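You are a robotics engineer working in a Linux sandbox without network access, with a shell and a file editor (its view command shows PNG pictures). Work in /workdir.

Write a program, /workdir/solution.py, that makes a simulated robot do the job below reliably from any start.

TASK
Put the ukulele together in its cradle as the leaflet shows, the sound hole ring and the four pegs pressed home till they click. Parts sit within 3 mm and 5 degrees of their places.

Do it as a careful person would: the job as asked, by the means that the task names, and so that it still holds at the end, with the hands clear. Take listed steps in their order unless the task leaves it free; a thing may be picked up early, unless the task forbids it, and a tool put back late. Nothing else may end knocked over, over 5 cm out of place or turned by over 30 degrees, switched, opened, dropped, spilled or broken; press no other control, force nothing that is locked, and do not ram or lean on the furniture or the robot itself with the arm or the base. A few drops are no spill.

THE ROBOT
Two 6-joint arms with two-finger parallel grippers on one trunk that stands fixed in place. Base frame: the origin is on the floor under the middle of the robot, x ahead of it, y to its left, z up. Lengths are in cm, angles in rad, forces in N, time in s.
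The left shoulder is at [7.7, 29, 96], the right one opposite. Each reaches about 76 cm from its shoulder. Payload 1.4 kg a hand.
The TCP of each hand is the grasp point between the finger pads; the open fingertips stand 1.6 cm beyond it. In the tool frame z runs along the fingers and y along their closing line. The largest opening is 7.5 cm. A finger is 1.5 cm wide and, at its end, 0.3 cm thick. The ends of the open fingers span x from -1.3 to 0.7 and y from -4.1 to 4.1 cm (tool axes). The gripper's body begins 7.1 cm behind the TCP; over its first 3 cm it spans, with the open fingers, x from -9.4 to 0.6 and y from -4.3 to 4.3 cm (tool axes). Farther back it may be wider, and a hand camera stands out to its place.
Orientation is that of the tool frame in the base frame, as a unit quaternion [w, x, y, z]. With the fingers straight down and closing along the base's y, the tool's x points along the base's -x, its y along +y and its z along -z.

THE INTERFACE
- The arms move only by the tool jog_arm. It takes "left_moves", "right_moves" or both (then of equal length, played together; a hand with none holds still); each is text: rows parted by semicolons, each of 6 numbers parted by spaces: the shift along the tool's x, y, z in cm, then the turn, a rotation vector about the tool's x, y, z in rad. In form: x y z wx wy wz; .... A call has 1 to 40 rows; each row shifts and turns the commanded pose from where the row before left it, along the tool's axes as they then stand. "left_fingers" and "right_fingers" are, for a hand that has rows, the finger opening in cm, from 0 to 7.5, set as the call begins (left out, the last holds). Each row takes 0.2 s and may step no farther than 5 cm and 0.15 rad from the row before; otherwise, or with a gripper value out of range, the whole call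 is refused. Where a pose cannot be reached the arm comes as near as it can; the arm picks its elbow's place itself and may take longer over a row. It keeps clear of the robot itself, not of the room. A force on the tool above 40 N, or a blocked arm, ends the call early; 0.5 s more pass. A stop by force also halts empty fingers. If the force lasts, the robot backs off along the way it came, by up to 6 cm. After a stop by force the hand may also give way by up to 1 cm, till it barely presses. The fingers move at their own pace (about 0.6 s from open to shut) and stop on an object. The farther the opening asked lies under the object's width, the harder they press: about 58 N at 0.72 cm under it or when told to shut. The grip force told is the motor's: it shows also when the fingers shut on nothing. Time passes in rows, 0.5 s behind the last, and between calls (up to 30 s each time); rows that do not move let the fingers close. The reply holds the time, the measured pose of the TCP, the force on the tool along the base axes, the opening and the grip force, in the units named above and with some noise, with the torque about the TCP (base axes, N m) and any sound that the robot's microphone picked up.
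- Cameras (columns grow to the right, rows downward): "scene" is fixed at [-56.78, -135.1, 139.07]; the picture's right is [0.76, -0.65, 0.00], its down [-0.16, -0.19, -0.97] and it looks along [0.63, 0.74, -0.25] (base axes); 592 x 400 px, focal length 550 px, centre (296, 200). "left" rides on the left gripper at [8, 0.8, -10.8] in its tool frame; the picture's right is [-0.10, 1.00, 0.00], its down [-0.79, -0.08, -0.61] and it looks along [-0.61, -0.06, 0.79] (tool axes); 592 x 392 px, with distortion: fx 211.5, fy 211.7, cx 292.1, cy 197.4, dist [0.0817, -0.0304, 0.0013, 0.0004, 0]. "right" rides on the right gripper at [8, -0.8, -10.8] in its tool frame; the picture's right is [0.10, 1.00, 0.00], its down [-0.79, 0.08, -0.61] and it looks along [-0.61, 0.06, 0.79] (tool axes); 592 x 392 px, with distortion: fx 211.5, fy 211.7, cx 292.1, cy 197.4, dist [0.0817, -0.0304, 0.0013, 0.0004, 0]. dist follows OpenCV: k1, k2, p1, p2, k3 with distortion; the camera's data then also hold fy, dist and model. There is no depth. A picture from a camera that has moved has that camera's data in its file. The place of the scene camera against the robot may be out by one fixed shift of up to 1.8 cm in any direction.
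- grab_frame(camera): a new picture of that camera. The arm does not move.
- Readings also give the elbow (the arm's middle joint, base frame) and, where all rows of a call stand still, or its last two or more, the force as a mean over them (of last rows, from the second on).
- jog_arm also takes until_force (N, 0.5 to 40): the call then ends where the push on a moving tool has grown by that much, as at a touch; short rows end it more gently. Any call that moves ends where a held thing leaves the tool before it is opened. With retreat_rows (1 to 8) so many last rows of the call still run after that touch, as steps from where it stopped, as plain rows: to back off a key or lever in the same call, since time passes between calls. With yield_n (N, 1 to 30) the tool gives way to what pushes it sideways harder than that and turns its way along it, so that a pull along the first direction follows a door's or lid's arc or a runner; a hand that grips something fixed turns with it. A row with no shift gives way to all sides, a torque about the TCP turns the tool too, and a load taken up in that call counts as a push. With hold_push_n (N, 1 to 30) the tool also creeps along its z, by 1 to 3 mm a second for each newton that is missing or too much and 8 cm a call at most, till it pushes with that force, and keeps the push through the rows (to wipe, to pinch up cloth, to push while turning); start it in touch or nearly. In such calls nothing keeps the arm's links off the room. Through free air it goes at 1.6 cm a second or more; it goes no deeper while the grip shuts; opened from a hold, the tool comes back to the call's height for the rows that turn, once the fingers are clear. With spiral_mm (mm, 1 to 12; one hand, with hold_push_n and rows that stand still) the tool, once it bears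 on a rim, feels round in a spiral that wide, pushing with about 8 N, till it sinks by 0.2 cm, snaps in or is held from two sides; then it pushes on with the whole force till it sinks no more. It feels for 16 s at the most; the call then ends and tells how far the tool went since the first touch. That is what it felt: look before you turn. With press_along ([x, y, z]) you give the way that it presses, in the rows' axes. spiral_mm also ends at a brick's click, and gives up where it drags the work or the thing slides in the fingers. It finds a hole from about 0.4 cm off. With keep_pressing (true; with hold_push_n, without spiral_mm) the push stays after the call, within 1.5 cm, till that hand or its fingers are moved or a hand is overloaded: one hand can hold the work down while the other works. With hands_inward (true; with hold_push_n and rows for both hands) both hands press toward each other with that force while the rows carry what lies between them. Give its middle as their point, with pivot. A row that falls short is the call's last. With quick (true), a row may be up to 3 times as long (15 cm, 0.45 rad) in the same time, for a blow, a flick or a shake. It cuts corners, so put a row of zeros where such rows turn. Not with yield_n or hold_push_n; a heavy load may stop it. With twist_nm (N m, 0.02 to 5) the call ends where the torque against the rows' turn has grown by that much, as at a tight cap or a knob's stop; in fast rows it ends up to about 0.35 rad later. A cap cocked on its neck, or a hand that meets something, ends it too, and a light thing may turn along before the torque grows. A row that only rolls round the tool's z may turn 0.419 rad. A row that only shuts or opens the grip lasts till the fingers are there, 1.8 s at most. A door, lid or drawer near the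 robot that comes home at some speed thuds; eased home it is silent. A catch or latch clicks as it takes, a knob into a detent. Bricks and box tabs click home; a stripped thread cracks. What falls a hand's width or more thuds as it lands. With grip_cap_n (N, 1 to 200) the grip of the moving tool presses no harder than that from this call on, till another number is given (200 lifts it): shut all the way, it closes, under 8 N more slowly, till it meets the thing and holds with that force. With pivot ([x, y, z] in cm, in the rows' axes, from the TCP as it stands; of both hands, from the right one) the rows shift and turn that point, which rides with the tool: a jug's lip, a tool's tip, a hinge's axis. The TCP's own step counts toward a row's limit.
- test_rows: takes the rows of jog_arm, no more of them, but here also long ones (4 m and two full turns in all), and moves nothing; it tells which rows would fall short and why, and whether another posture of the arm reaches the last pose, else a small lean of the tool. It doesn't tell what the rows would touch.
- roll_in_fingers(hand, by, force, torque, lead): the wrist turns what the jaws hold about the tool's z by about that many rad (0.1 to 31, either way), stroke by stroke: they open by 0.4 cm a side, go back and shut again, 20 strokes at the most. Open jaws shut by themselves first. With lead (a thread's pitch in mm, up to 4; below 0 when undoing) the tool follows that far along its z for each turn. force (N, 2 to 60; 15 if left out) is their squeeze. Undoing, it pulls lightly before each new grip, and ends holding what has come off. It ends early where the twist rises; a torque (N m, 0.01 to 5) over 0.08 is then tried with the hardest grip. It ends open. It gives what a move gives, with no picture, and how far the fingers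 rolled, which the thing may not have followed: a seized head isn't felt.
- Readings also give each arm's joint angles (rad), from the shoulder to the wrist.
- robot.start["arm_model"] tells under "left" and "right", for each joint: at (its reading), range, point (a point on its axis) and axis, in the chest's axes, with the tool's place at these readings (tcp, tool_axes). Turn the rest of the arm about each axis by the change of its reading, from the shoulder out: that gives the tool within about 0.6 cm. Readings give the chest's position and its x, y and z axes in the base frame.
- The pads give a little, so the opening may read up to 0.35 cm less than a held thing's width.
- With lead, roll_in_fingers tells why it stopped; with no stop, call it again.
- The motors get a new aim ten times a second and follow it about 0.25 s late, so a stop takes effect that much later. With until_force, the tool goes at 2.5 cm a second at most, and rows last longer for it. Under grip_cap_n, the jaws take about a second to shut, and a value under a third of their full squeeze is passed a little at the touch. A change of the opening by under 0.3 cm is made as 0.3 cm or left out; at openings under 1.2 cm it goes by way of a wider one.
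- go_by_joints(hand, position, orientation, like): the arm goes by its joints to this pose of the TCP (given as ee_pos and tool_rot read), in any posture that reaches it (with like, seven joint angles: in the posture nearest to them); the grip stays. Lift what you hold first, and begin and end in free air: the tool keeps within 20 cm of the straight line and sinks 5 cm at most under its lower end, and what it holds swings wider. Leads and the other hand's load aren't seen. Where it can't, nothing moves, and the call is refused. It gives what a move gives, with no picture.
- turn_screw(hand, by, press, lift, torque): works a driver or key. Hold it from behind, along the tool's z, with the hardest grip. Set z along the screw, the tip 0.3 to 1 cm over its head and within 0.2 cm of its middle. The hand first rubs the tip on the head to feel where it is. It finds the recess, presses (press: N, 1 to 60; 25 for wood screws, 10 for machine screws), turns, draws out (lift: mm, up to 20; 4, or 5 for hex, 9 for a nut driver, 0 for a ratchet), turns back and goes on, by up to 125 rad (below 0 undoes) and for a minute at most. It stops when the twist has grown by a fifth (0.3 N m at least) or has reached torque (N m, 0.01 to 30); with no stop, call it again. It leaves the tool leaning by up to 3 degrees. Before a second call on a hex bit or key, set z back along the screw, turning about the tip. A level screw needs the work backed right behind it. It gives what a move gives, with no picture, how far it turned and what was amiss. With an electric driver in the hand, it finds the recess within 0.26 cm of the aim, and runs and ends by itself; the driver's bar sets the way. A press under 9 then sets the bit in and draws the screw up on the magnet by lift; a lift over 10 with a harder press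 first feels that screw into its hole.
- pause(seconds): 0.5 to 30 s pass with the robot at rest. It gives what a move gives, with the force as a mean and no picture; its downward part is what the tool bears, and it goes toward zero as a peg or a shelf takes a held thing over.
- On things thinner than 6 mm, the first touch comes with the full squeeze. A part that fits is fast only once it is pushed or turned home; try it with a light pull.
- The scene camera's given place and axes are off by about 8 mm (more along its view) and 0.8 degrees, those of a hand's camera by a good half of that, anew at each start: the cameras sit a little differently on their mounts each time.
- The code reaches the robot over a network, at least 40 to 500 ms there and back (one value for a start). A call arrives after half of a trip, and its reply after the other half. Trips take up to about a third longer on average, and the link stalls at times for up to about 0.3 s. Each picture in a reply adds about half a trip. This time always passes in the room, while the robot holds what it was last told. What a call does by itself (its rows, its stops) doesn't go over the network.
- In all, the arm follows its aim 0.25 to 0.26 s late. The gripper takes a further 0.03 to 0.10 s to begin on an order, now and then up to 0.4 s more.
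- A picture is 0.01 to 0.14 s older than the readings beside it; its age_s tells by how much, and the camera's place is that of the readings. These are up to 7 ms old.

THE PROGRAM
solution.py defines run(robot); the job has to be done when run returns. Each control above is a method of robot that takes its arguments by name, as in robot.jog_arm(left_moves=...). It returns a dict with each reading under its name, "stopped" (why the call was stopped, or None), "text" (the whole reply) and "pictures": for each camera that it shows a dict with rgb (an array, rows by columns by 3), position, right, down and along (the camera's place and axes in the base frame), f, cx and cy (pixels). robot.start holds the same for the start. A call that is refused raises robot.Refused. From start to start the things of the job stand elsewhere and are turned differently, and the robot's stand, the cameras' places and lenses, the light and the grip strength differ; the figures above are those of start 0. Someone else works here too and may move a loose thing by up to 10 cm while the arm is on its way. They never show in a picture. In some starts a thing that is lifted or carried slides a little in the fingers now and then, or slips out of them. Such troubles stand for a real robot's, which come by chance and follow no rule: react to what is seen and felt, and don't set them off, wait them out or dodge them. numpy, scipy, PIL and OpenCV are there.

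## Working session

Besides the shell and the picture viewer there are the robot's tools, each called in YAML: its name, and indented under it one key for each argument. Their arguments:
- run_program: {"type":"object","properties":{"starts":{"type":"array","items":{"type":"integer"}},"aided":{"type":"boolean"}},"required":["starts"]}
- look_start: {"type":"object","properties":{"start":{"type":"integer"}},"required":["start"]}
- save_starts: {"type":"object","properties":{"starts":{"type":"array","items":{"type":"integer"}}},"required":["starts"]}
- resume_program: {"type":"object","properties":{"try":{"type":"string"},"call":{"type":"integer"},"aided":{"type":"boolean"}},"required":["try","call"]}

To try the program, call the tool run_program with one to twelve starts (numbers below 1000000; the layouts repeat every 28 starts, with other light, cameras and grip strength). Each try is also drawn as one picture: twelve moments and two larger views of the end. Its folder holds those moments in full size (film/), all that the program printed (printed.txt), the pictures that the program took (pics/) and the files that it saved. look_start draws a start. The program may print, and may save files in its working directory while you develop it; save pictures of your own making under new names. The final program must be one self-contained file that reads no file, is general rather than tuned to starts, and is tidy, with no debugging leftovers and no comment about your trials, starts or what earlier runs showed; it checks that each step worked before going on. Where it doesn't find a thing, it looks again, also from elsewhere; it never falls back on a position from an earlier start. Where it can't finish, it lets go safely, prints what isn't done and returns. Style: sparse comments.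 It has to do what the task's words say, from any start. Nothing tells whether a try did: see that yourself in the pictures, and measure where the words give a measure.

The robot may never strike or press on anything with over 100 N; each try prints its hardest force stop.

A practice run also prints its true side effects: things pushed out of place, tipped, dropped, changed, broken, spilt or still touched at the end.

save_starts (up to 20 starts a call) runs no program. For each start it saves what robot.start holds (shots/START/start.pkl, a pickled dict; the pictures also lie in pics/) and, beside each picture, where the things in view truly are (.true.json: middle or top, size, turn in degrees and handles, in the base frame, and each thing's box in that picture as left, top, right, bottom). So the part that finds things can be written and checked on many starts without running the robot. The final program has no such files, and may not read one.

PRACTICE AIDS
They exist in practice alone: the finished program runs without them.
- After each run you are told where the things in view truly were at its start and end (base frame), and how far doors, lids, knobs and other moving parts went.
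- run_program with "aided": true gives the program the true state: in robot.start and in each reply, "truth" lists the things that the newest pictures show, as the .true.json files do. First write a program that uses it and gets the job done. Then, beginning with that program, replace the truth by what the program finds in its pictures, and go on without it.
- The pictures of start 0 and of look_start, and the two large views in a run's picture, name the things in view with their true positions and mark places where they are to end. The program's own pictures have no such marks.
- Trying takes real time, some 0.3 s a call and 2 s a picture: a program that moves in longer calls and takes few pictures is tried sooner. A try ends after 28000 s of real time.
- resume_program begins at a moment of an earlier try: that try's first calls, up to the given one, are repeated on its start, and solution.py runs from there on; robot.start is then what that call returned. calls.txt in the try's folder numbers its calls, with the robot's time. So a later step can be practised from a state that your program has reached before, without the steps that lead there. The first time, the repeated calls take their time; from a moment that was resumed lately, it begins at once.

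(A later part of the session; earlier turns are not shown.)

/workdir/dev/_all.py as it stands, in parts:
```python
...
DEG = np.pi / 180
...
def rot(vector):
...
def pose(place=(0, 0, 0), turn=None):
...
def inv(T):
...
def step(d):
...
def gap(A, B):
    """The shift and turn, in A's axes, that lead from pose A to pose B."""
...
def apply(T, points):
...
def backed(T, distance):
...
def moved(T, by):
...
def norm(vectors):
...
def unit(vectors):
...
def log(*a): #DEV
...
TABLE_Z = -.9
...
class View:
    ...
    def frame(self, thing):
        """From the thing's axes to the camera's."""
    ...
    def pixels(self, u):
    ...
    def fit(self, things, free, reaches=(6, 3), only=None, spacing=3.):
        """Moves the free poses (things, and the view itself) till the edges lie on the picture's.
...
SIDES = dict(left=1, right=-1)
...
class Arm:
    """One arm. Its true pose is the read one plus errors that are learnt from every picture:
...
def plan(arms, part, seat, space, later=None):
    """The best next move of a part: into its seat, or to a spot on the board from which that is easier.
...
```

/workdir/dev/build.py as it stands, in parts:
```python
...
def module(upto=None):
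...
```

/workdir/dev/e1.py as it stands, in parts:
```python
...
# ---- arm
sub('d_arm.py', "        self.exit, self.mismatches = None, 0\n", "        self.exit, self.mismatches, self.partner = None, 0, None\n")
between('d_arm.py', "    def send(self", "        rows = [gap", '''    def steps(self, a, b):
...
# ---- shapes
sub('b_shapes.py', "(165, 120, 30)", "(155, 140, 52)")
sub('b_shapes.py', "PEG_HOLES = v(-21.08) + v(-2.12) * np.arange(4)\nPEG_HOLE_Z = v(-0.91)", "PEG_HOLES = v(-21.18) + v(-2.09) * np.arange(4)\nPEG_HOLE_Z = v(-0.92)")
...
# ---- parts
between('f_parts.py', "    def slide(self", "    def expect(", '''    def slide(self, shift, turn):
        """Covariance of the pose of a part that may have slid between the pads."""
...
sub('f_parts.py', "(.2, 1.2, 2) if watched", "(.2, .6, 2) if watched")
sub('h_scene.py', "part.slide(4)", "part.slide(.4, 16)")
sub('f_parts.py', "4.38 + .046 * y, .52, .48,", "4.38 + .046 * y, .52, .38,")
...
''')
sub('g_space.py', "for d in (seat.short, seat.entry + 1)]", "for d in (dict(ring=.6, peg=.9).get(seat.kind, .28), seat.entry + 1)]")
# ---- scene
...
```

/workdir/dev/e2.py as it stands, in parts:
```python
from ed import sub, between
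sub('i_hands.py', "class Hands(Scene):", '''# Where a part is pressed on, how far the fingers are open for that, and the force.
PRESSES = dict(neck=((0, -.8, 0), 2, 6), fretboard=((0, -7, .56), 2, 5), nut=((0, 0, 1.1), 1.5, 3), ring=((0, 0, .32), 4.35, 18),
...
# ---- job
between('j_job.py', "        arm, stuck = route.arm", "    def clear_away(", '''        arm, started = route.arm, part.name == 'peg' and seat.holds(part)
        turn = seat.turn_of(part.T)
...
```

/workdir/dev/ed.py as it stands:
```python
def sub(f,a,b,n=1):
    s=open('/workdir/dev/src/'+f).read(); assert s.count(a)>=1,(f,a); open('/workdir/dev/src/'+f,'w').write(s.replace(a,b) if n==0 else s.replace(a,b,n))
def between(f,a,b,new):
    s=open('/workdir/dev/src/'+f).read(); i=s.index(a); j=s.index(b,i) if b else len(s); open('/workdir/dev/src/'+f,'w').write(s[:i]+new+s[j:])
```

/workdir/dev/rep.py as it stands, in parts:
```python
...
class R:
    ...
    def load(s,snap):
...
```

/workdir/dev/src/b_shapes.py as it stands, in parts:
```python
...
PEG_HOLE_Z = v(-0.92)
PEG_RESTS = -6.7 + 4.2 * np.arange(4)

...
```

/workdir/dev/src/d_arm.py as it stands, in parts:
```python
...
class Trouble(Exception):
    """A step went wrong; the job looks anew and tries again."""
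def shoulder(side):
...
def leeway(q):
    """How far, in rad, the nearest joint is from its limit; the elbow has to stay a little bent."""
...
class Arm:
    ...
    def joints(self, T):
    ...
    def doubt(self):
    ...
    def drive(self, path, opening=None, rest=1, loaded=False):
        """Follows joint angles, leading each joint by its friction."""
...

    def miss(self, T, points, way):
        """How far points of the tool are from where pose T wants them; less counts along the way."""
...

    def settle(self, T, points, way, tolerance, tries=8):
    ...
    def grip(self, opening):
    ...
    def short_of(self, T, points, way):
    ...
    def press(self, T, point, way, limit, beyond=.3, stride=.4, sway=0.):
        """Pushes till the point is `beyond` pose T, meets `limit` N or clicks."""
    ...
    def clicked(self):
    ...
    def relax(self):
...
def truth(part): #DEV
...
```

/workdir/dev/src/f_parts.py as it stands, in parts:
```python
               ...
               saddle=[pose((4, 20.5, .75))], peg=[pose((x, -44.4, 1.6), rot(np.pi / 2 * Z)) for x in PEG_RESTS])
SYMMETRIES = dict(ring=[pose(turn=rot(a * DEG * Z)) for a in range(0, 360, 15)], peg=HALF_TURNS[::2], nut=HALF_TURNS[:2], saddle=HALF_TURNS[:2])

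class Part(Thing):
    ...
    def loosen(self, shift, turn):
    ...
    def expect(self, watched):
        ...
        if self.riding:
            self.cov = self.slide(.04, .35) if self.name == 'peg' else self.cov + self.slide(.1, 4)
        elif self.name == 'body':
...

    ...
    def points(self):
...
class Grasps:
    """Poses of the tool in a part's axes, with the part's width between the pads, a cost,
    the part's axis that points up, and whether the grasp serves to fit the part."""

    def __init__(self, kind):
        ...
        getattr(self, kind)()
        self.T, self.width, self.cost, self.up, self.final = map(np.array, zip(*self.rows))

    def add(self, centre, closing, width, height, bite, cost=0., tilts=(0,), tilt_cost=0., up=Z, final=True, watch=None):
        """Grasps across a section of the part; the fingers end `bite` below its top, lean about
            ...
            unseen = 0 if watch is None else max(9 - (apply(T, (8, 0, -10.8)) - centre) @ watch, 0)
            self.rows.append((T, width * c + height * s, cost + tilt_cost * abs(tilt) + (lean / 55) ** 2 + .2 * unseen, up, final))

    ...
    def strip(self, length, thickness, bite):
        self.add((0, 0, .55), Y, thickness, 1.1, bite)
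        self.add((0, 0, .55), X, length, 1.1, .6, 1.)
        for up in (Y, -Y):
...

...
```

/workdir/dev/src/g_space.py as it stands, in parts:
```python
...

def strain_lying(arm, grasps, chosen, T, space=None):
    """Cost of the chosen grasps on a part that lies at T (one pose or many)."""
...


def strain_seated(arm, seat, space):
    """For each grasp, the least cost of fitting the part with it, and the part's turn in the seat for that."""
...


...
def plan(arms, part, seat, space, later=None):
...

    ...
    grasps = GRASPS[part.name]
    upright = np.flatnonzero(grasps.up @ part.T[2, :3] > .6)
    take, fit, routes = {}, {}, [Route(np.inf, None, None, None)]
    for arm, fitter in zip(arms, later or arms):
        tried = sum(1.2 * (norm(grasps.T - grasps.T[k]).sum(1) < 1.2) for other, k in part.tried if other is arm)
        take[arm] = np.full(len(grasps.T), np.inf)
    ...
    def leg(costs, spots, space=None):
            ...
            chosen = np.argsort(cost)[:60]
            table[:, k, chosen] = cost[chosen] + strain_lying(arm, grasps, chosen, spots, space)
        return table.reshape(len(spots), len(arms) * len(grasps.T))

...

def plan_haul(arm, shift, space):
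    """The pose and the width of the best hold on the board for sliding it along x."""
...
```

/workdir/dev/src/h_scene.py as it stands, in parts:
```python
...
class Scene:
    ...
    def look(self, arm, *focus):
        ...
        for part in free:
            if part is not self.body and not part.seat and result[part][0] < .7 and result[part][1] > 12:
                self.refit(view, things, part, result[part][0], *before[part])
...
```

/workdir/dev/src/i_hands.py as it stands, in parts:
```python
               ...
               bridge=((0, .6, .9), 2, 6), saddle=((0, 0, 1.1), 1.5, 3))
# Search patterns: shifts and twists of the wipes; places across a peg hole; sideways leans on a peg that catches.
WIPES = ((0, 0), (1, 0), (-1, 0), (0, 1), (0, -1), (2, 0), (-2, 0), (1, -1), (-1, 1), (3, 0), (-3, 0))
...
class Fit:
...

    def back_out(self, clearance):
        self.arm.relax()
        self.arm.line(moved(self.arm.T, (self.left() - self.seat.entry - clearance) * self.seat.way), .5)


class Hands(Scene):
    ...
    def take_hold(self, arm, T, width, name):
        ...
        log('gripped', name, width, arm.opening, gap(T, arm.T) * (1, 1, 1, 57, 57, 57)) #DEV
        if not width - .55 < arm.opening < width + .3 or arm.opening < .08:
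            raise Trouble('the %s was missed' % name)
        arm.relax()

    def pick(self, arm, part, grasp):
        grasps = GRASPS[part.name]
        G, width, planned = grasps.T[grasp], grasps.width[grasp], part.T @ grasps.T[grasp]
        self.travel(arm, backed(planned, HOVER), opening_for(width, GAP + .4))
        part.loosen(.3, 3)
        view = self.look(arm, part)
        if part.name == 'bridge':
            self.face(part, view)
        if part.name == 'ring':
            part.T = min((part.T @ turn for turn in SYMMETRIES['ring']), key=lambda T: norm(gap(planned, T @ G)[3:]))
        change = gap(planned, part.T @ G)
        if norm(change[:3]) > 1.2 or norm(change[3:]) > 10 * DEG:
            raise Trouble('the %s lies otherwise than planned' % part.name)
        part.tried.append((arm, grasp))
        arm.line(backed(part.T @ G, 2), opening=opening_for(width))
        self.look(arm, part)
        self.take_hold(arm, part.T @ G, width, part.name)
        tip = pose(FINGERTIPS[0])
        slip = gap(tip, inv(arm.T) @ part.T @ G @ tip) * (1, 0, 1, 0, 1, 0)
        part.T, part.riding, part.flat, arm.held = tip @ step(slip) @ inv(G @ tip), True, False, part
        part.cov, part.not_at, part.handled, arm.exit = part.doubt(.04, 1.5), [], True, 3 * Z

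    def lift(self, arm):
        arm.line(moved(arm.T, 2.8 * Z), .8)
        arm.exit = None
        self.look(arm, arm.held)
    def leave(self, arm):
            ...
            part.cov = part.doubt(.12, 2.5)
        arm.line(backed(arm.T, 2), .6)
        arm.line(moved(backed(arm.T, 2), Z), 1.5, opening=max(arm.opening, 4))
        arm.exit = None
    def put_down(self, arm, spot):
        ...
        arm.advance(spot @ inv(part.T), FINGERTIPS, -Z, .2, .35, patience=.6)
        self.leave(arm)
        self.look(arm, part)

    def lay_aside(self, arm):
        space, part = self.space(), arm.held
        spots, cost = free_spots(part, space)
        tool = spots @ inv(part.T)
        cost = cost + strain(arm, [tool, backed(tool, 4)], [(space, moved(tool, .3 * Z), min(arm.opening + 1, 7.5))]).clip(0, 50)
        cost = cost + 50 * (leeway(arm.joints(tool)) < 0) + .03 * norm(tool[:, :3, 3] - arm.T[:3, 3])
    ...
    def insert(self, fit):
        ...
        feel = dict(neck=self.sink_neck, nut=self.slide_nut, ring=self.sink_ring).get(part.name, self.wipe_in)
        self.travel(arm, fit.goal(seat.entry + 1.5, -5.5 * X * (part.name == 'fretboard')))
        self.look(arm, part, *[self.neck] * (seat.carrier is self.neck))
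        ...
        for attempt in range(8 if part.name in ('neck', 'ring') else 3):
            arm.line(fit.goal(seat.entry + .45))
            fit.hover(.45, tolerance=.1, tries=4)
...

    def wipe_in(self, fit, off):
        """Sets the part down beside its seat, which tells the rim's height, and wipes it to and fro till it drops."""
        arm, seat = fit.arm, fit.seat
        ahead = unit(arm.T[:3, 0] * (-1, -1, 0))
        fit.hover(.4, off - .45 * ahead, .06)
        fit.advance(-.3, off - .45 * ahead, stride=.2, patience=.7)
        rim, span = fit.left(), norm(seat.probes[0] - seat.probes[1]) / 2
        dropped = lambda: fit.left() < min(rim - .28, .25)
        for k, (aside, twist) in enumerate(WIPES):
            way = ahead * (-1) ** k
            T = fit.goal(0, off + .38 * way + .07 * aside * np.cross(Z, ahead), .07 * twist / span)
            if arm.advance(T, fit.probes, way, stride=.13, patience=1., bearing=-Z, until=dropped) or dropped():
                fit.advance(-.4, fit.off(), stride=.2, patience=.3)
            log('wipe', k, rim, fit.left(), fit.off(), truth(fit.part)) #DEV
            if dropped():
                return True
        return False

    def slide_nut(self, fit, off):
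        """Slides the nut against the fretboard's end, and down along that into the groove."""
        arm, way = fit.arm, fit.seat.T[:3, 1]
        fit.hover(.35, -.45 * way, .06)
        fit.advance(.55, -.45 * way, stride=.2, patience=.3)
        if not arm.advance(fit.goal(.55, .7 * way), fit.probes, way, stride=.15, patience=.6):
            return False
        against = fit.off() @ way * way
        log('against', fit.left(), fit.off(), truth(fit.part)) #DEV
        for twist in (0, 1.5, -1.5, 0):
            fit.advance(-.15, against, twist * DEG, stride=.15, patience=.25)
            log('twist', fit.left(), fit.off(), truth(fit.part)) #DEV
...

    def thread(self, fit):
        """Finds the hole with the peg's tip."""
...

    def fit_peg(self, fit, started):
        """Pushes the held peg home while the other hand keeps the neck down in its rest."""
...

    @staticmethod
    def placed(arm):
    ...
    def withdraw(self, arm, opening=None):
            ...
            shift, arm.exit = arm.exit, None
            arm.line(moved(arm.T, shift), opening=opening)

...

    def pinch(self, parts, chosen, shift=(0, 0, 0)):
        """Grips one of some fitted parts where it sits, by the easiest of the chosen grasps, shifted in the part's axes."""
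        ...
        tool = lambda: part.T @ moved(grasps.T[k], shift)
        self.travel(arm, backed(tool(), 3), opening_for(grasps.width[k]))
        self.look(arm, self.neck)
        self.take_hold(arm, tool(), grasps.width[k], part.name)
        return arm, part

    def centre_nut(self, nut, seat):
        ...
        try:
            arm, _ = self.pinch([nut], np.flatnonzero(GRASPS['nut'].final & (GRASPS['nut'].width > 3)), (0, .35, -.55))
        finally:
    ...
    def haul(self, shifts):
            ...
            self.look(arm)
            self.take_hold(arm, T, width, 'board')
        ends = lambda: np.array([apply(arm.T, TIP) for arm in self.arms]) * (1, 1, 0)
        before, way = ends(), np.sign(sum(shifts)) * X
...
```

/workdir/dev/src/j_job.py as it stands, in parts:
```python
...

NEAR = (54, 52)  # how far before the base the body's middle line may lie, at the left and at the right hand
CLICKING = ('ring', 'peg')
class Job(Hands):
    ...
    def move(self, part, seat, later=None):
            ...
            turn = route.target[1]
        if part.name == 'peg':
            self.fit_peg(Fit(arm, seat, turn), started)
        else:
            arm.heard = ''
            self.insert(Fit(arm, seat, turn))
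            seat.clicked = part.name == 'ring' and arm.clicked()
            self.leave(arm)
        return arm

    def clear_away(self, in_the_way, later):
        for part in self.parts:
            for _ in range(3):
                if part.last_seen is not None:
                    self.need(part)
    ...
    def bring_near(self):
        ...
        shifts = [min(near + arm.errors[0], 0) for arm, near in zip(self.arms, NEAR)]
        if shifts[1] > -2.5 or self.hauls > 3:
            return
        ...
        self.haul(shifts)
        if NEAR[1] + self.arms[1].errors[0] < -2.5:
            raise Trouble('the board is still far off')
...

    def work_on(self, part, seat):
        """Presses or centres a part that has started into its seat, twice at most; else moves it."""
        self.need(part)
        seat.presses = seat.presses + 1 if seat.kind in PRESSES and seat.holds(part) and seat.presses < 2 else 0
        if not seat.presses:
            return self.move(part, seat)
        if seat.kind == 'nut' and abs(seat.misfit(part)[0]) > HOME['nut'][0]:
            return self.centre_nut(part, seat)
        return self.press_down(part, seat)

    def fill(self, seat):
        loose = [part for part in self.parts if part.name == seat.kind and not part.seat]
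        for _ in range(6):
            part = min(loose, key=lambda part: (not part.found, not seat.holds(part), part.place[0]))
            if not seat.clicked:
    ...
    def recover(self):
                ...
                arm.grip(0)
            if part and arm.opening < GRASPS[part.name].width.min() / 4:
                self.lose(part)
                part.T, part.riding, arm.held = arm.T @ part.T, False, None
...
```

```bash
cd /workdir/dev; cp -r src src_037; cat > /tmp/e.py <<'E'
from ed import sub, between
# ---- grasps with skew
sub('f_parts.py','''    """Poses of the tool in a part's axes, with the part's width between the pads, a cost,
    the part's axis that points up, and whether the grasp serves to fit the part."""
''','''    """Poses of the tool in a part's axes, with the part's width between the pads, a cost, the part's axis that points up,
    whether the grasp serves to fit the part, and the skew that the closing fingers take out of a light part."""
''')
sub('f_parts.py','''        self.T, self.width, self.cost, self.up, self.final = map(np.array, zip(*self.rows))
''','''        self.T, self.width, self.cost, self.up, self.final, skew = map(np.array, zip(*self.rows))
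        self.approach, self.span = np.array([pose(turn=rot(a * DEG * Z)) for a in skew]) @ self.T, self.width + .025 * abs(skew)
''')
sub('f_parts.py',"up=Z, final=True, watch=None):","up=Z, final=True, watch=None, skew=0):")
sub('f_parts.py',"+ .2 * unseen, up, final))","+ .2 * unseen, up, final, skew))")
sub('f_parts.py',"""        self.add((0, 0, .55), Y, thickness, 1.1, bite)
""","""        for skew in (0, 15, -15, 30, -30):
            self.add((0, 0, .55), Y, thickness, 1.1, bite, .08 * abs(skew), skew=skew)
""")
between('g_space.py','def strain_lying','def strain_seated','''def strain_lying(arm, grasps, chosen, T, space=None, taking=True):
    """Cost of the chosen grasps on a part that lies at T (one pose or many)."""
    tool = T[..., None, :, :] @ (grasps.approach if taking else grasps.T)[chosen]
    checks = [(space, backed(tool, d), opening_for(grasps.span[chosen])) for d in ((0, 1.2) if space else ())]
    return strain(arm, [tool, backed(tool, HOVER), moved(tool, 2.5 * Z)], checks)


''')
sub('g_space.py',"cost[chosen] + strain_lying(arm, grasps, chosen, spots, space)","cost[chosen] + strain_lying(arm, grasps, chosen, spots, space, False)")
sub('g_space.py',"norm(grasps.T - grasps.T[k])","norm(grasps.approach - grasps.approach[k])")
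# ---- nut prior
sub('f_parts.py',"self.cov = self.slide(.04, .35) if self.name == 'peg' else self.cov + self.slide(.1, 4)",
 "self.cov = self.slide(*FIRM[self.name]) if self.name in FIRM else self.cov + self.slide(.1, 4)")
sub('f_parts.py',"SYMMETRIES = ","FIRM = dict(peg=(.04, .35), nut=(.08, 2.5))  # how little these slide in the fingers from picture to picture\nSYMMETRIES = ")
sub('h_scene.py',"and result[part][0] < .7 and result[part][1] > 12:","and result[part][0] < (.35 if part.riding and part.name == 'nut' else .7) and result[part][1] > 12:")
# ---- retreat
sub('d_arm.py','''    def miss(self''','''    def retreat(self, T, pace=1., opening=None):
        """Goes to a pose, or as much nearer to the shoulder as the reach demands."""
        inward = unit((shoulder(self.side) + self.errors[:3] - T[:3, 3]) * (1, 1, 0))
        options = np.array([moved(T, d * inward) for d in (0, .5, 1, 1.5, 2, 3, 4)])
        self.line(options[np.minimum(leeway(self.joints(options)), -.1).argmax()], pace, opening)

    def follow(self, poses, opening=None, rest=1):
        """Moves as from the first pose through the others, and keeps whatever load the tool bears."""
        q = self.joints(np.array(poses))
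        self.drive(self.aim + q[1:] - q[0], opening, rest, loaded=True)

    def miss(self''')
sub('i_hands.py',"""        arm.line(backed(arm.T, 2), .6)
        arm.line(moved(backed(arm.T, 2), Z), 1.5, opening=max(arm.opening, 4))""","""        arm.retreat(backed(arm.T, 2), .6)
        arm.retreat(moved(backed(arm.T, 2), Z), 1.5, max(arm.opening, 4))""")
sub('i_hands.py',"arm.line(moved(arm.T, shift), opening=opening)","arm.retreat(moved(arm.T, shift), opening=opening)")
sub('i_hands.py',"arm.line(moved(arm.T, 2.8 * Z), .8)","arm.retreat(moved(arm.T, 2.8 * Z), .8)")
# ---- picking
sub('i_hands.py',"""        if not width - .55 < arm.opening < width + .3 or arm.opening < .08:
            raise Trouble('the %s was missed' % name)
        arm.relax()
""","""        arm.relax()
        return width - .5 < arm.opening < width + .3
""")
between('i_hands.py',"    def pick(self","    def lift(self",'''    def pick(self, arm, part, grasp):
        grasps = GRASPS[part.name]
        G, span, planned = grasps.approach[grasp], grasps.span[grasp], part.T @ grasps.approach[grasp]
        self.travel(arm, backed(planned, HOVER), opening_for(span, GAP + .4))
        part.loosen(.3, 3)
        view = self.look(arm, part)
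        if part.name == 'bridge':
            self.face(part, view)
        if part.name == 'ring':
            part.T = min((part.T @ turn for turn in SYMMETRIES['ring']), key=lambda T: norm(gap(planned, T @ G)[3:]))
        change = gap(planned, part.T @ G)
        if norm(change[:3]) > 1.2 or norm(change[3:]) > 10 * DEG:
            raise Trouble('the %s lies otherwise than planned' % part.name)
        part.tried.append((arm, grasp))
        arm.line(backed(part.T @ G, 2), opening=opening_for(span))
        self.look(arm, part)
        if not self.take_hold(arm, part.T @ G, grasps.width[grasp], part.name):
            self.lose(part)
            raise Trouble('the %s was missed' % part.name)
        tip = pose(FINGERTIPS[0])
        slip = gap(tip, inv(arm.T) @ part.T @ G @ tip) * (1, 0, 1, 0, 1, 0)
        part.T, part.riding, part.flat, arm.held = tip @ step(slip) @ inv(grasps.T[grasp] @ tip), True, False, part
        part.cov, part.not_at, part.handled, arm.exit = part.doubt(.04, 1.5), [], True, 3 * Z

''')
sub('i_hands.py',"""        self.leave(arm)
        self.look(arm, part)

    def lay_aside""","""        self.leave(arm)
        if part.name != 'peg':
            d = gap(spot, part.T)
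            part.T = moved(spot @ pose(turn=rot(d[5] * Z)), (part.place - apply(spot, part.middle)) * (1, 1, 0))
            part.flat, part.cov = part.name != 'neck', part.doubt((.15, .15, .03), (.3, .3, 2.5))
        self.look(arm, part)

    def lay_aside""")
sub('i_hands.py',"""            self.take_hold(arm, T, width, 'board')
""","""            if not self.take_hold(arm, T, width, 'board'):
                raise Trouble('the board was missed')
""")
# ---- searching
between('i_hands.py',"# Search patterns","POKES","# Search patterns: places across a peg hole; sideways leans on a peg that catches.\n")
sub('i_hands.py','''    def back_out(self''','''    def touch_down(self, height, off):
        """Lowers the part lightly onto what lies about so high over its place."""
        self.hover(.4, off, .06)
        self.advance(height + .25, off, stride=.2, patience=1.)
        self.advance(-.3, off, stride=.2, patience=.5)
        return self.left()

    def twist(self, angles, until):
        """Turns the part to and fro under the load that it bears."""
        for a, b in zip(angles, angles[1:]):
            for start in np.arange(a, b, 1.5 * np.sign(b - a)):
                if until():
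                    return
                self.arm.follow([self.goal(twist=(start + k * np.sign(b - a) / 2) * DEG) for k in range(4)])
                log('  twist', start, self.left(), self.off(), truth(self.part)) #DEV

    def back_out(self''')
between('i_hands.py',"        self.travel(arm, fit.goal(seat.entry + 1.5, -5.5","            arm.line(fit.goal(seat.entry + .45))",'''        for attempt in range(4 if part.name == 'nut' else 7):
            if not attempt or part.name == 'fretboard':
                self.travel(arm, fit.goal(seat.entry + 1.5, -5.5 * X * (part.name == 'fretboard')))
                self.look(arm, part, *[self.neck] * (seat.carrier is self.neck))
            if part.name == 'fretboard':
                arm.line(fit.goal(seat.entry + 1.2))
''')
between('i_hands.py',"    def wipe_in","    def thread",'''    def wipe_in(self, fit, off):
        """Sets the part down beside its seat, which tells the rim's height, and wipes it to and fro till it drops."""
        arm, ahead = fit.arm, unit(fit.arm.T[:3, 0] * (-1, -1, 0))
        rim = fit.touch_down(fit.seat.entry, off - .55 * ahead)
        dropped = lambda: fit.left() < min(rim - .28, .25)
        for k, aside in enumerate((0, .09, -.09)):
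            way = ahead * (-1) ** k
            T = fit.goal(0, off + .52 * way + aside * np.cross(Z, ahead))
            caught = arm.advance(T, fit.probes, way, stride=.13, patience=1.1, bearing=-Z, until=dropped)
            if caught or dropped():
                fit.advance(-.4, fit.off(), stride=.2, patience=.3)
                fit.twist((0, 4.5, -4.5, 0), dropped)
            log('wipe', k, caught, rim, fit.left(), fit.off(), truth(fit.part)) #DEV
            if dropped() or caught and k:
                break
        return dropped()

    def slide_nut(self, fit, off):
        """Sets the nut down on the head and slides it against the fretboard's end, where it drops into the groove."""
        arm, way = fit.arm, fit.seat.T[:3, 1]
        rim = fit.touch_down(.32, -.55 * way)
        caught = arm.advance(fit.goal(0, .75 * way), fit.probes, way, stride=.15, patience=1.1, bearing=-Z)
        log('against', caught, rim, fit.left(), fit.off(), truth(fit.part)) #DEV
        if caught:
            fit.advance(-.4, fit.off(), stride=.2, patience=.3)
            fit.twist((0, 3, -3, 0), lambda: fit.left() < min(rim - .22, .15))
        return caught and fit.left() < .4 and abs(fit.off() @ way) < .55

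''')
between('i_hands.py',"    def fit_peg","    @staticmethod",'''    def start_peg(self, fit, started):
        """Works the held peg in as far as it goes lightly."""
        arm, part, seat = fit.arm, fit.part, fit.seat
        if not started:
            self.travel(arm, fit.goal(seat.entry + 2))
            self.thread(fit)
        arm.exit = None
        for k, (y, z) in enumerate(WOBBLES * 2):
            if k % 3 == 0:
                if k:
                    arm.relax()
                    self.look(arm, part, self.neck)
                line = fit.off()
            if fit.left() < 2.3:
                break
            fit.advance(2.1, line + y * Y + z * Z, patience=.6)
            log('wobble', y, z, fit.left(), fit.off(), truth(part)) #DEV
        arm.press(fit.goal(0, fit.off()), part.T[:3, 3], seat.way, 2.5, stride=.5)

    def squeeze_peg(self, part, seat):
        """Presses a started peg home between the fingers: one on its button, the other in the slot of the head."""
        span = lambda: BUTTON_TO_SLOT - seat.misfit(part)[0]
        free = lambda: min(.5, (7.5 - span()) / 2)
        holds = list(itertools.product((1, -1), np.arange(-45, 46, 7.5), (0, .3, -.3)))
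        poses, space, options = np.array([seat.T @ vice(*hold, span(), free()) for hold in holds]), self.space(part), []
        for arm in self.arms:
            cost = strain(arm, [poses, backed(poses, 3)], [(space, poses, span() + 2 * free())])
            cost += [(lean / 45) ** 2 + abs(aside) for _, lean, aside in holds]
            options.append((cost.min(), arm, holds[cost.argmin()]))
        cost, arm, hold = min(options, key=lambda option: option[0])
        log('SQUEEZE', cost, arm.name, hold, span()) #DEV
        if np.isinf(cost):
            raise Trouble('the peg cannot be pressed home')
        tool = lambda *width: seat.T @ vice(*hold, *width)
        self.travel(arm, backed(tool(span(), free()), 3), span() + 2 * free())
        self.look(arm, part, self.neck)
        arm.line(backed(tool(span(), free()), 1.4), opening=span() + 2 * free())
        self.look(arm, part, self.neck)
        T, tips = tool(span(), free()), np.outer((-1, 1), arm.opening / 2 * Y) + FINGERTIPS
        arm.exit, arm.heard, way = -3.5 * T[:3, 2], '', T[:3, 2]
        arm.settle(backed(T, 1.2), tips, way, .08, 5)
        arm.advance(backed(T, .3), tips, way, patience=1.)
        arm.advance(T, tips, way, .25, .15, patience=.4)
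        arm.relax()
        if arm.short_of(T, tips, way) > .35:
            raise Trouble('the finger does not go into the slot')
        width, stuck = span(), 0
        arm.grip(width - .1)
        while not arm.clicked() and stuck < 4:
            before, onward = arm.opening, max(width - .45, BUTTON_TO_SLOT)
            rocks = [tool(onward) @ pose(FINGERTIPS[0], rot(1.5 * DEG * rot(a * np.pi / 4 * Y) @ X)) @ pose(-FINGERTIPS[0]) for a in range(9 * (stuck > 0))]
            arm.follow([tool(width), *rocks, tool(onward)], before - .5, 2)
            width, stuck = onward, stuck + 1 if arm.opening > before - .1 else 0
            log('  squeeze', arm.opening, stuck, gap(tool(arm.opening + .1), arm.T) * (1, 1, 1, 57, 57, 57), truth(part)) #DEV
            if arm.opening < BUTTON_TO_SLOT - .5:
                break
            width = arm.opening + .1 if False else width #DEV
        seat.clicked = arm.clicked()
        log('PEG', seat.clicked, truth(part)) #DEV
        part.T = moved(part.T, np.clip(span() - arm.opening - .1, 0, span() - BUTTON_TO_SLOT) * seat.way)
        self.leave(arm)
        return arm

''')
sub('g_space.py',"def plan_haul",'''def vice(side, lean, aside, span, free=0.):
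    """The tool's pose, in the axes of a peg's seat, with one fingertip on the shaft inside the slot and the other
    a little lower, beyond the button. `span` is the distance from the slot's wall to the button's end."""
    R = rot(-np.arcsin(.6 / span) * Y) @ np.array([side * Y, side * X, -Z]).T @ rot(lean * DEG * Y)
    return pose((BUTTON_TO_SLOT - 7.3 + free) * X + R @ (aside, -side * (span / 2 + free), -1.84), R)


def plan_haul''')
sub('b_shapes.py',"PEG_RESTS =","BUTTON_TO_SLOT = 4.03\nPEG_RESTS =")
sub('i_hands.py',"    def pinch(self, parts, chosen, shift=(0, 0, 0)):","    def pinch(self, parts, chosen, shift=(0, 0, 0), room=GAP):")
sub('i_hands.py',"opening_for(grasps.width[k]))\n        self.look(arm, self.neck)\n        self.take_hold(arm, tool(), grasps.width[k], part.name)\n",
 "opening_for(grasps.width[k], room))\n        self.look(arm, self.neck)\n        if not self.take_hold(arm, tool(), grasps.width[k], part.name):\n            raise Trouble('the %s was missed' % part.name)\n")
sub('i_hands.py',"(0, .35, -.55))","(0, .35, -.55), 1.3)")
# ---- job
sub('j_job.py',"NEAR = (54, 52)","NEAR = (54, 48.5)")
sub('j_job.py',"if shifts[1] > -2.5 or self.hauls > 3:","if shifts[1] > -1.3 or self.hauls > 3:")
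sub('j_job.py',"if NEAR[1] + self.arms[1].errors[0] < -2.5:","if NEAR[1] + self.arms[1].errors[0] < -1.3:")
between('j_job.py',"        if part.name == 'peg':\n            self.fit_peg","    def clear_away",'''        arm.heard = ''
        if part.name == 'peg':
            self.start_peg(Fit(arm, seat, turn), started)
        else:
            self.insert(Fit(arm, seat, turn))
        seat.clicked = part.name in CLICKING and arm.clicked()
        self.leave(arm)
        return self.centre_nut(part, seat) if part.name == 'nut' else arm

''')
between('j_job.py',"    def work_on","    def fill",'''    def work_on(self, part, seat):
        """Presses or centres a part that has started into its seat, twice at most; else moves it."""
        self.need(part)
        started = seat.holds(part) and (seat.kind != 'peg' or seat.misfit(part)[0] > -2.6)
        seat.presses = seat.presses + 1 if started and seat.presses < 2 else 0
        if not seat.presses:
            return self.move(part, seat)
        if seat.kind == 'peg':
            return self.squeeze_peg(part, seat)
        if seat.kind == 'nut' and abs(seat.misfit(part)[0]) > HOME['nut'][0]:
            return self.centre_nut(part, seat)
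        return self.press_down(part, seat)

''')
sub('j_job.py',"""            if part and arm.opening < GRASPS[part.name].width.min() / 4:
""","""            if part and arm.opening < .08 and not (part.name == 'saddle' and part.found):
""")
E
python /tmp/e.py && python - <<'E'
import build,numpy as np
S=build.module(); globals().update(vars(S))
for side in (1,-1):
    T=vice(side,0,0,6.1,.5); print(np.linalg.det(T[:3,:3]),apply(T,[(0,3.55,1.49),(0,-3.55,1.49)]).round(2))
    T=vice(side,30,0,4.03); print(apply(T,[(0,2.01,1.49),(0,-2.01,1.49)]).round(2))
E
```

```text
Traceback (most recent call last):
  File "/tmp/e.py", line 1, in <module>
    from ed import sub, between
ModuleNotFoundError: No module named 'ed'
```

```bash
cd /workdir/dev; PYTHONPATH=. python /tmp/e.py && python - <<'E'
import build,numpy as np
S=build.module(); globals().update(vars(S))
for side in (1,-1):
    T=vice(side,0,0,6.1,.5); print(np.linalg.det(T[:3,:3]),apply(T,[(0,3.55,1.49),(0,-3.55,1.49)]).round(2))
    T=vice(side,30,0,4.03); print(apply(T,[(0,2.01,1.49),(0,-2.01,1.49)]).round(2))
E
grep -n "def pushes" -A3 src/d_arm.py; grep -n "touch(" src/*.py
```

```text
1.0 [[-2.8   0.    0.35]
 [-9.87  0.   -0.35]]
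[[-3.32 -0.17  0.3 ]
 [-7.3  -0.17 -0.3 ]]
1.0 [[-9.87  0.   -0.35]
 [-2.8   0.    0.35]]
[[-7.3   0.17 -0.3 ]
 [-3.32  0.17  0.3 ]]
235:    def pushes(self, T, point, way, stride, sway=0., rise=0.):
236-        """Pushes a point of the tool along the way toward pose T; yields after each step the force and the distance left.
237-
238-        What the tool falls short of each step turns into force. The soft joints are commanded ahead by what
src/i_hands.py:292:    def touch(self, arms, place, opening, alone=True):
src/i_hands.py:322:        arm, T = self.touch(self.arms, lambda: apply(part.T, spot), opening)
```

```bash
cd /workdir/dev; python - <<'E'
from ed import sub
sub('i_hands.py',"max(width - .45, BUTTON_TO_SLOT)","np.clip(arm.opening - .3, BUTTON_TO_SLOT, width)")
sub('i_hands.py',"            width = arm.opening + .1 if False else width #DEV\n","")
E
cat > t22.py <<'E'
import build,numpy as np,sys,time
S=build.module(); globals().update(vars(S))
def mk(dx,dy,shifts):
    def init(a,r,n): vars(a).update(name=n,side=SIDES[n],held=None,opening=7.5,mismatches=0,slack=0,errors=np.r_[-58-dx,-13-dy,-74.9,np.zeros(19)],cov=np.eye(22))
    S.Arm.__init__=init; job=S.Job(None)
    before=np.array([(4,20.5,0),(1.5,-27,0.)]); after=before+np.outer(shifts,X)
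    turn=np.cross(unit(before[0]-before[1]),unit(after[0]-after[1])); M=pose(before.mean(0),rot(-turn))@pose(-after.mean(0)); job.rebase(M)
    for seat in job.seats[:5]:
        p=job.named(seat.kind); p.T=seat.T; p.found=True; p.seat=seat
    return job,M
if __name__=='__main__':
  for dx,dy,xy in ((0,0,(11.2,15)),(0,5,(12.4,23.8)),(0,-5,(11.2,18)),(5,-5,(11,18)),(-5,5,(13.6,7.7)),(0,0,(14,8))):
    job,M=mk(dx,dy,[min(n-58-dx,0) for n in NEAR]); p=job.named('saddle'); row=[]
    for yaw in range(0,180,15):
        p.T=M@pose((*xy,TABLE_Z),rot(yaw*DEG*Z)); p.found=True
        r=plan(job.arms,p,job.seats[5],job.space(p))
        g=GRASPS['saddle']; row.append('%d:%.1f%s'%(yaw,r.cost,'' if r.arm is None else '(%d,s%d%s%s)'%(round(np.arcsin(g.T[r.grasp][2,0])/DEG),round((g.span-g.width)[r.grasp]*40),'L'*int(g.width[r.grasp]>1),'' if isinstance(r.target,tuple) else '>')))
    print(dx,dy,xy,' '.join(row),flush=True)
E
time python t22.py; python - <<'E'
import json,glob
for s in (2,3,18,30,31,46,74,102,130,158,186,214):
  for f in glob.glob('/workdir/shots/%d/pics/*.true.json'%s):
    for t in json.load(open(f))['things']:
        if 'saddle' in t['name']: print(s,t['centre'],t['yaw'])
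E
grep -h "saddle" ../runs/0*_start18/log.txt ../runs/0*_start3/log.txt | grep FOUND | sort | uniq | head
```

```text
FOUND saddle True [11.43 17.49 -0.76]
real	0m0.791s
user	0m1.042s
sys	0m0.110s
grep: ../runs/0*_start18/log.txt: No such file or directory
```

```bash
cd /workdir/dev; sed -i "s/^S=build.module(); globals().update(vars(S))/S=build.module(); globals().update({k:v for k,v in vars(S).items() if k[:2]!='__'})/" t22.py; time python t22.py; ls ../runs | grep -E "start(18|46)$"; grep -l "saddle" ../shots/{18,46,74,102,130,158,186,214}/pics/*.true.json 2>/dev/null
```

```text
0 0 (11.2, 15) 0:1.5(-38,s0) 15:2.7(-38,s15) 30:3.9(-38,s30) 45:2.4(-45,s0L) 60:2.3(-45,s0L) 75:1.7(-38,s0L) 90:2.5(-38,s0L) 105:3.8(-45,s30) 120:2.6(-45,s15) 135:1.4(-45,s0) 150:0.8(-45,s0) 165:0.5(-38,s0)
0 5 (12.4, 23.8) 0:0.8(-45,s0) 15:0.8(-45,s0) 30:1.0(-45,s0) 45:2.2(-45,s15) 60:3.4(-45,s30) 75:2.7(-45,s0L) 90:2.8(-45,s0L) 105:2.8(-45,s0L) 120:3.0(-45,s0L) 135:3.3(-45,s30) 150:2.1(-45,s15) 165:0.9(-45,s0)
0 -5 (11.2, 18) 0:0.5(-38,s0) 15:1.7(-38,s15) 30:2.9(-38,s30) 45:2.1(-45,s0L) 60:1.8(-45,s0L) 75:1.5(-38,s0L) 90:1.5(-38,s0L) 105:3.5(-45,s30) 120:2.3(-45,s15) 135:1.1(-45,s0) 150:0.8(-45,s0) 165:0.5(-38,s0)
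5 -5 (11, 18) 0:inf 15:inf 30:inf 45:inf 60:inf 75:inf 90:inf 105:inf 120:inf 135:inf 150:inf 165:inf
-5 5 (13.6, 7.7) 0:inf 15:inf 30:inf 45:inf 60:4.4(-30,s0L) 75:inf 90:inf 105:7.2(30,s15>) 120:3.4(-45,s0) 135:7.2(30,s15>) 150:inf 165:inf
0 0 (14, 8) 0:inf 15:inf 30:inf 45:inf 60:3.8(-45,s0L) 75:inf 90:inf 105:inf 120:inf 135:inf 150:inf 165:inf
015_start18
real	0m25.594s
user	0m30.547s
sys	0m1.434s
```

```bash
cd /workdir; grep -i "saddle" runs/015_start18/log.txt runs/015_start18/printed.txt | head -8 | cut -c1-200; python - <<'E'
import pickle,glob
seen=set()
for f in sorted(glob.glob('/workdir/runs/*/dumps.pkl')):
    s=int(f.split('start')[1].split('/')[0])%28
    if s in seen: continue
    try: D=pickle.load(open(f,'rb'))
    except Exception as e: continue
    for d in D:
        t=[t for t in d.get('truth') or [] if 'saddle' in t['name']]
        if t: print(s,t[0]['centre'],t[0]['yaw'],t[0]['tilt']); seen.add(s); break
E
```

```text
1 [62.0, 29.3, 75.4] 18.0 0
12 [63.0, 26.3, 75.4] -54.0 0
13 [49.8, 41.2, 75.4] 61.0 0
14 [73.1, 42.5, 75.4] 59.0 0
11 [61.9, 35.8, 75.4] 61.0 0
2 [69.3, 28.8, 74.5] -138.0 0
3 [69.4, 25.5, 74.1] 12.0 90
5 [67.0, 40.4, 75.4] 57.0 0grep: runs/015_start18/log.txt: No such file or directory
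```

look_start:
  start: 18

```text
time_s: 0.0
left_ee_pos: [28.35, 43.96, 98.66]
left_tool_rot: [0.003, -0.002, 1.0, 0.001]
left_contact_force: [0.4, -0.2, -0.2]
left_wrist_torque: [0.01, -0.02, 0.01]
left_opening: 7.49
left_finger_force: 0.1
left_joint angles: [-0.482, 0.106, 0.0, 1.686, 1.344, 1.571, -0.478]
left_elbow: [10.3, 32.19, 122.3]
right_ee_pos: [24.2, -48.53, 98.69]
right_tool_rot: [-0.002, 0.002, 1.0, -0.005]
right_contact_force: [1.1, 0.8, -0.1]
right_wrist_torque: [0.0, -0.01, -0.02]
right_opening: 7.49
right_finger_force: 0.1
right_joint angles: [-0.681, 0.073, 0.0, 1.723, 1.342, 1.581, -0.677]
right_elbow: [9.0, -32.5, 122.31]
chest position: [-0.0, 0.01, 96.01]
chest axes: [[1.0, -0.0004, 0.0], [0.0004, 1.0, 0.0], [0.0, 0.0, 1.0]]
pictures: runs/038_start18/pics/000_scene.png, runs/038_start18/pics/000_right.png, runs/038_start18/pics/000_left.png
```

View /workdir/runs/038_start18/pics/000_scene.png

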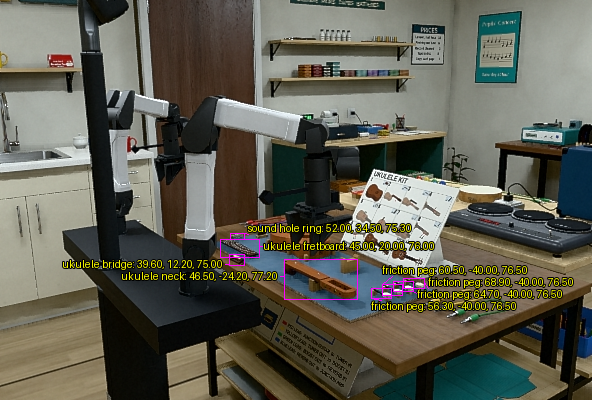

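```bash
cd /workdir; ls runs/015_start18 runs/015_start18/pics | head -50; cat runs/015_start18/printed.txt | cut -c1-200 | head -20; awk '/^CHECKPOINT 8/{f=1} f' runs/037_start3/log.txt | sed 's/  */ /g; s/\[ /[/g; s/, /,/g' | cut -c1-220 | head -20
```

```text
runs/015_start18:
calls.txt
film
film.png
pics
printed.txt
solution.py
survey.pkl

runs/015_start18/pics:
000_left.json
000_left.png
000_right.json
000_right.png
000_scene.json
000_scene.png
002_left.json
002_left.png
005_left.json
005_left.png
007_left.json
007_left.png
010_left.json
010_left.png
012_left.json
012_left.png
016_right.json
016_right.png
019_right.json
019_right.png
021_right.json
021_right.png
024_right.json
024_right.png
0.83 0.81 0.79 0.73 [-64.2  -8.2 -75.1]
0.70 0.74 0.65 [-63.8  -8.4 -74.6]
CHECKPOINT 8 done 5 call 1266 pics 86 t 1983
travel left (np.int64(4),0,0) [13.98 16.76 7.44]
look left 0.79 0 [-0.05 0.08 -0.09 0.09 0.43 -0.32] body 0.74 69 saddle 0.98 47
 snap 91
TROUBLE fill the saddle cannot be taken
travel left (np.int64(4),0,0) [10.05 18.66 11.53]
look left 0.62 0 [0.09 -0.04 -0.05 -0.70 0.23 0.02] body 0.54 128 saddle 0.62 34
 refit saddle 0.95 1.40 0.99
 snap 92
TROUBLE fill the saddle cannot be taken
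```

```bash
cd /workdir/runs/015_start18/pics; python - <<'E'
import cv2,numpy as np
im=[cv2.imread('%s_left.png'%k) for k in ('005','007','010','012')]
cv2.imwrite('/tmp/c.jpg',np.vstack([np.hstack(im[:2]),np.hstack(im[2:])]))
E
```

```text
(no output)
```

View /tmp/c.jpg

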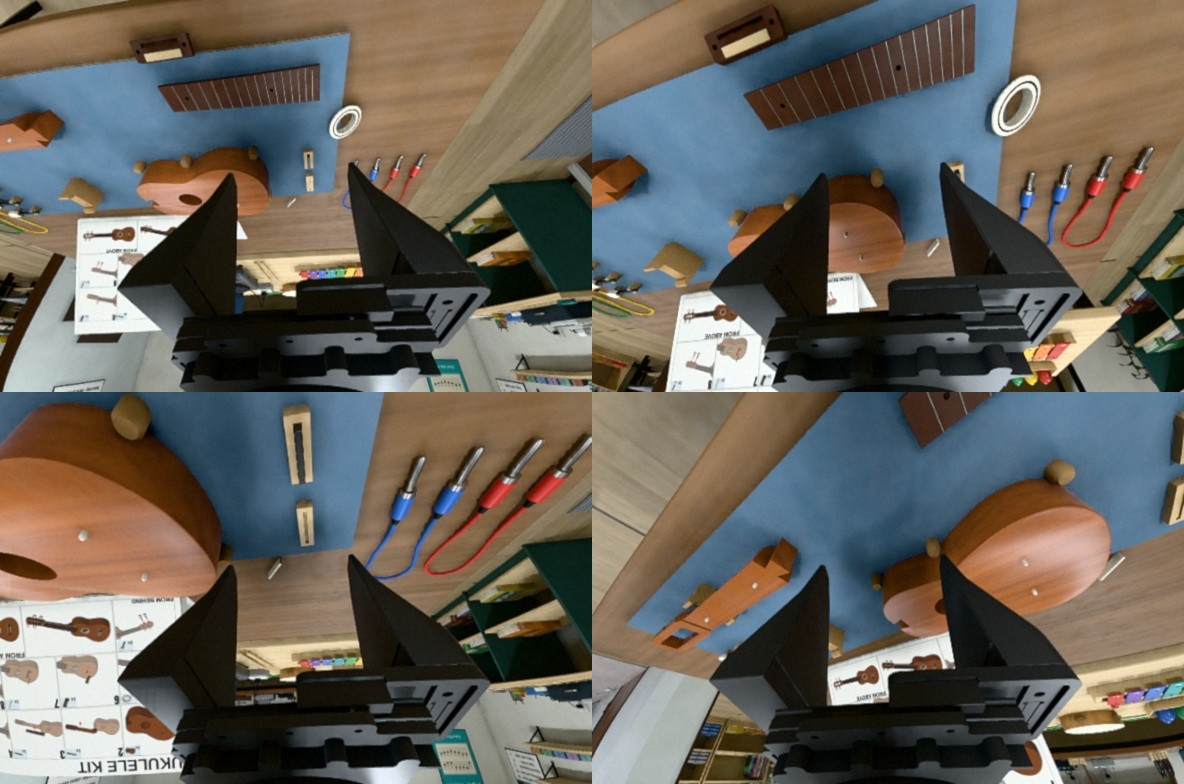

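```bash
cd /workdir/dev; python - <<'E'
from ed import sub
sub('f_parts.py',"""        self.approach, self.span = np.array([pose(turn=rot(a * DEG * Z)) for a in skew]) @ self.T, self.width + .025 * abs(skew)
""","""        self.approach = np.array([pose(.75 * Z, rot(yaw * DEG * Z) @ rot(tilt * DEG * X)) @ pose(-.75 * Z) for yaw, tilt in skew]) @ self.T
        self.span = self.width + abs(skew) @ (.025, .006)
""")
sub('f_parts.py',"skew=0):","skew=(0, 0)):")
sub('f_parts.py',"""        for skew in (0, 15, -15, 30, -30):
            self.add((0, 0, .55), Y, thickness, 1.1, bite, .08 * abs(skew), skew=skew)
""","""        for skew in itertools.product((0, 15, -15, 30, -30), (0, 12, -12, 24, -24, 36, -36)):
            self.add((0, 0, .55), Y, thickness, 1.1, bite, np.abs(skew) @ (.08, .06), skew=skew)
""")
sub('g_space.py',"    upright = np.flatnonzero(grasps.up @ part.T[2, :3] > .6)\n","    loose = part.points[:, 2].min() < .3\n    upright = np.flatnonzero((grasps.up @ part.T[2, :3] > .6) & (loose | (grasps.span == grasps.width)))\n")
E
cat > t23.py <<'E'
from t22 import *
def row(dx,dy,xy,flat):
    job,M=mk(dx,dy,[min(n-58-dx,0) for n in NEAR]); p=job.named('saddle'); row=[]
    for yaw in range(0,180,15):
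        p.T=M@(pose((*xy,TABLE_Z+.15),rot(yaw*DEG*Z)@rot(np.pi/2*X))@pose(-.55*Z) if flat else pose((*xy,TABLE_Z),rot(yaw*DEG*Z))); p.found=True
        r=plan(job.arms,p,job.seats[5],job.space(p))
        g=GRASPS['saddle']; k=r.grasp
        row.append('%d:%.1f%s'%(yaw,r.cost,'' if r.arm is None else '(%d,s%d,t%d%s%s)'%(round(np.arcsin(g.T[k][2,0])/DEG),g.rows[k][-1][0],g.rows[k][-1][1],'L'*int(g.width[k]>1),'' if isinstance(r.target,tuple) else '>')))
    print(dx,dy,xy,flat,' '.join(row),flush=True)
for a in ((5,-5,(12,17),0),(-5,5,(13.6,7.7),0),(0,0,(14,8),0),(0,-5,(11.4,17.5),1),(0,0,(-12,15),1),(0,0,(5,16),1)): row(*a)
E
time python t23.py
```

```text
5 -5 (12, 17) 0 0:4.7(-45,s15,t-24) 15:3.5(-45,s0,t-24) 30:3.7(-38,s0,t-36) 45:4.5(-30,s0,t-36) 60:2.9(-38,s0,t-36) 75:3.7(-30,s0,t-36) 90:inf 105:2.7(-38,s0,t-36) 120:2.6(-38,s0,t-36) 135:2.4(-45,s0,t-24) 150:3.3(-45,s0,t-24) 165:4.5(-45,s-15,t-24)
-5 5 (13.6, 7.7) 0 0:5.4(-45,s-30,t-12) 15:inf 30:6.2(-7,s30,t-24) 45:3.8(-7,s0,t-36) 60:3.2(-7,s0,t-24) 75:2.8(-22,s0,t-24) 90:2.6(-38,s0,t-24) 105:2.3(-45,s0,t-12) 120:2.6(-30,s0,t-12) 135:3.8(-30,s-15,t-12) 150:3.0(-45,s0,t12) 165:4.1(-45,s-15,t24)
0 0 (14, 8) 0 0:5.0(-45,s-30,t12) 15:inf 30:7.5(-45,s30,t-24) 45:5.7(-45,s15,t-24) 60:2.9(-15,s0,t-36) 75:2.5(-7,s0,t-36) 90:2.5(-7,s0,t-36) 105:2.6(-22,s0,t-36) 120:2.6(-38,s0,t-24) 135:2.6(-38,s0,t-24) 150:2.0(-45,s0,t-12) 165:3.8(-45,s-15,t-12)
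0 -5 (11.4, 17.5) 1 0:inf 15:inf 30:inf 45:inf 60:inf 75:inf 90:inf 105:inf 120:inf 135:inf 150:inf 165:inf
0 0 (-12, 15) 1 0:inf 15:inf 30:inf 45:inf 60:inf 75:inf 90:inf 105:inf 120:inf 135:inf 150:inf 165:inf
0 0 (5, 16) 1 0:inf 15:inf 30:inf 45:inf 60:inf 75:inf 90:inf 105:inf 120:inf 135:inf 150:inf 165:inf
real	0m38.959s
user	0m44.748s
sys	0m2.091s
```

```bash
cd /workdir/dev; python - <<'E'
from rep import *
out=[]
for run,snaps in (('037_start3',(91,92)),('037_start11',(78,79,80,81))):
    r=R(run)
    for s in snaps:
        try: job,arm,v,d=r.load(s)
        except Exception as e: print(e); continue
        p=job.named('saddle'); c=S.apply(v.frame(p),p.middle); x,y=v.pixels(c[:2]/c[2]).astype(int)
        print(run,s,c,x,y)
        im=np.pad(v.rgb,((60,60),(60,60),(0,0)))[y+15:y+105,x+15:x+105]
        if im.shape[:2]==(90,90): out.append(cv2.resize(im[...,::-1],None,fx=4.4,fy=4.4,interpolation=cv2.INTER_CUBIC))
while len(out)<6: out.append(0*out[0])
cv2.imwrite('/tmp/c.jpg',np.vstack([np.hstack(out[:3]),np.hstack(out[3:6])]))
E
```

```text
037_start3 91 [ 0.57551109 -7.80713599 17.65948769] 299 102
037_start3 92 [ 0.69835932 -9.54696216 23.42124056] 298 110
037_start11 78 [-0.1564804  -5.15217136 18.58957946] 290 138
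037_start11 79 [ 0.03340534 -2.77160344 15.80319384] 292 160
037_start11 80 [ 1.15456331e-02 -1.53763895e+00  1.41314094e+01] 292 174
037_start11 81 [ 0.0207092  -1.43071624 14.12655663] 292 175[ WARN:0@1.381] global loadsave.cpp:1063 imwrite_ Unsupported depth image for selected encoder is fallbacked to CV_8U.
```

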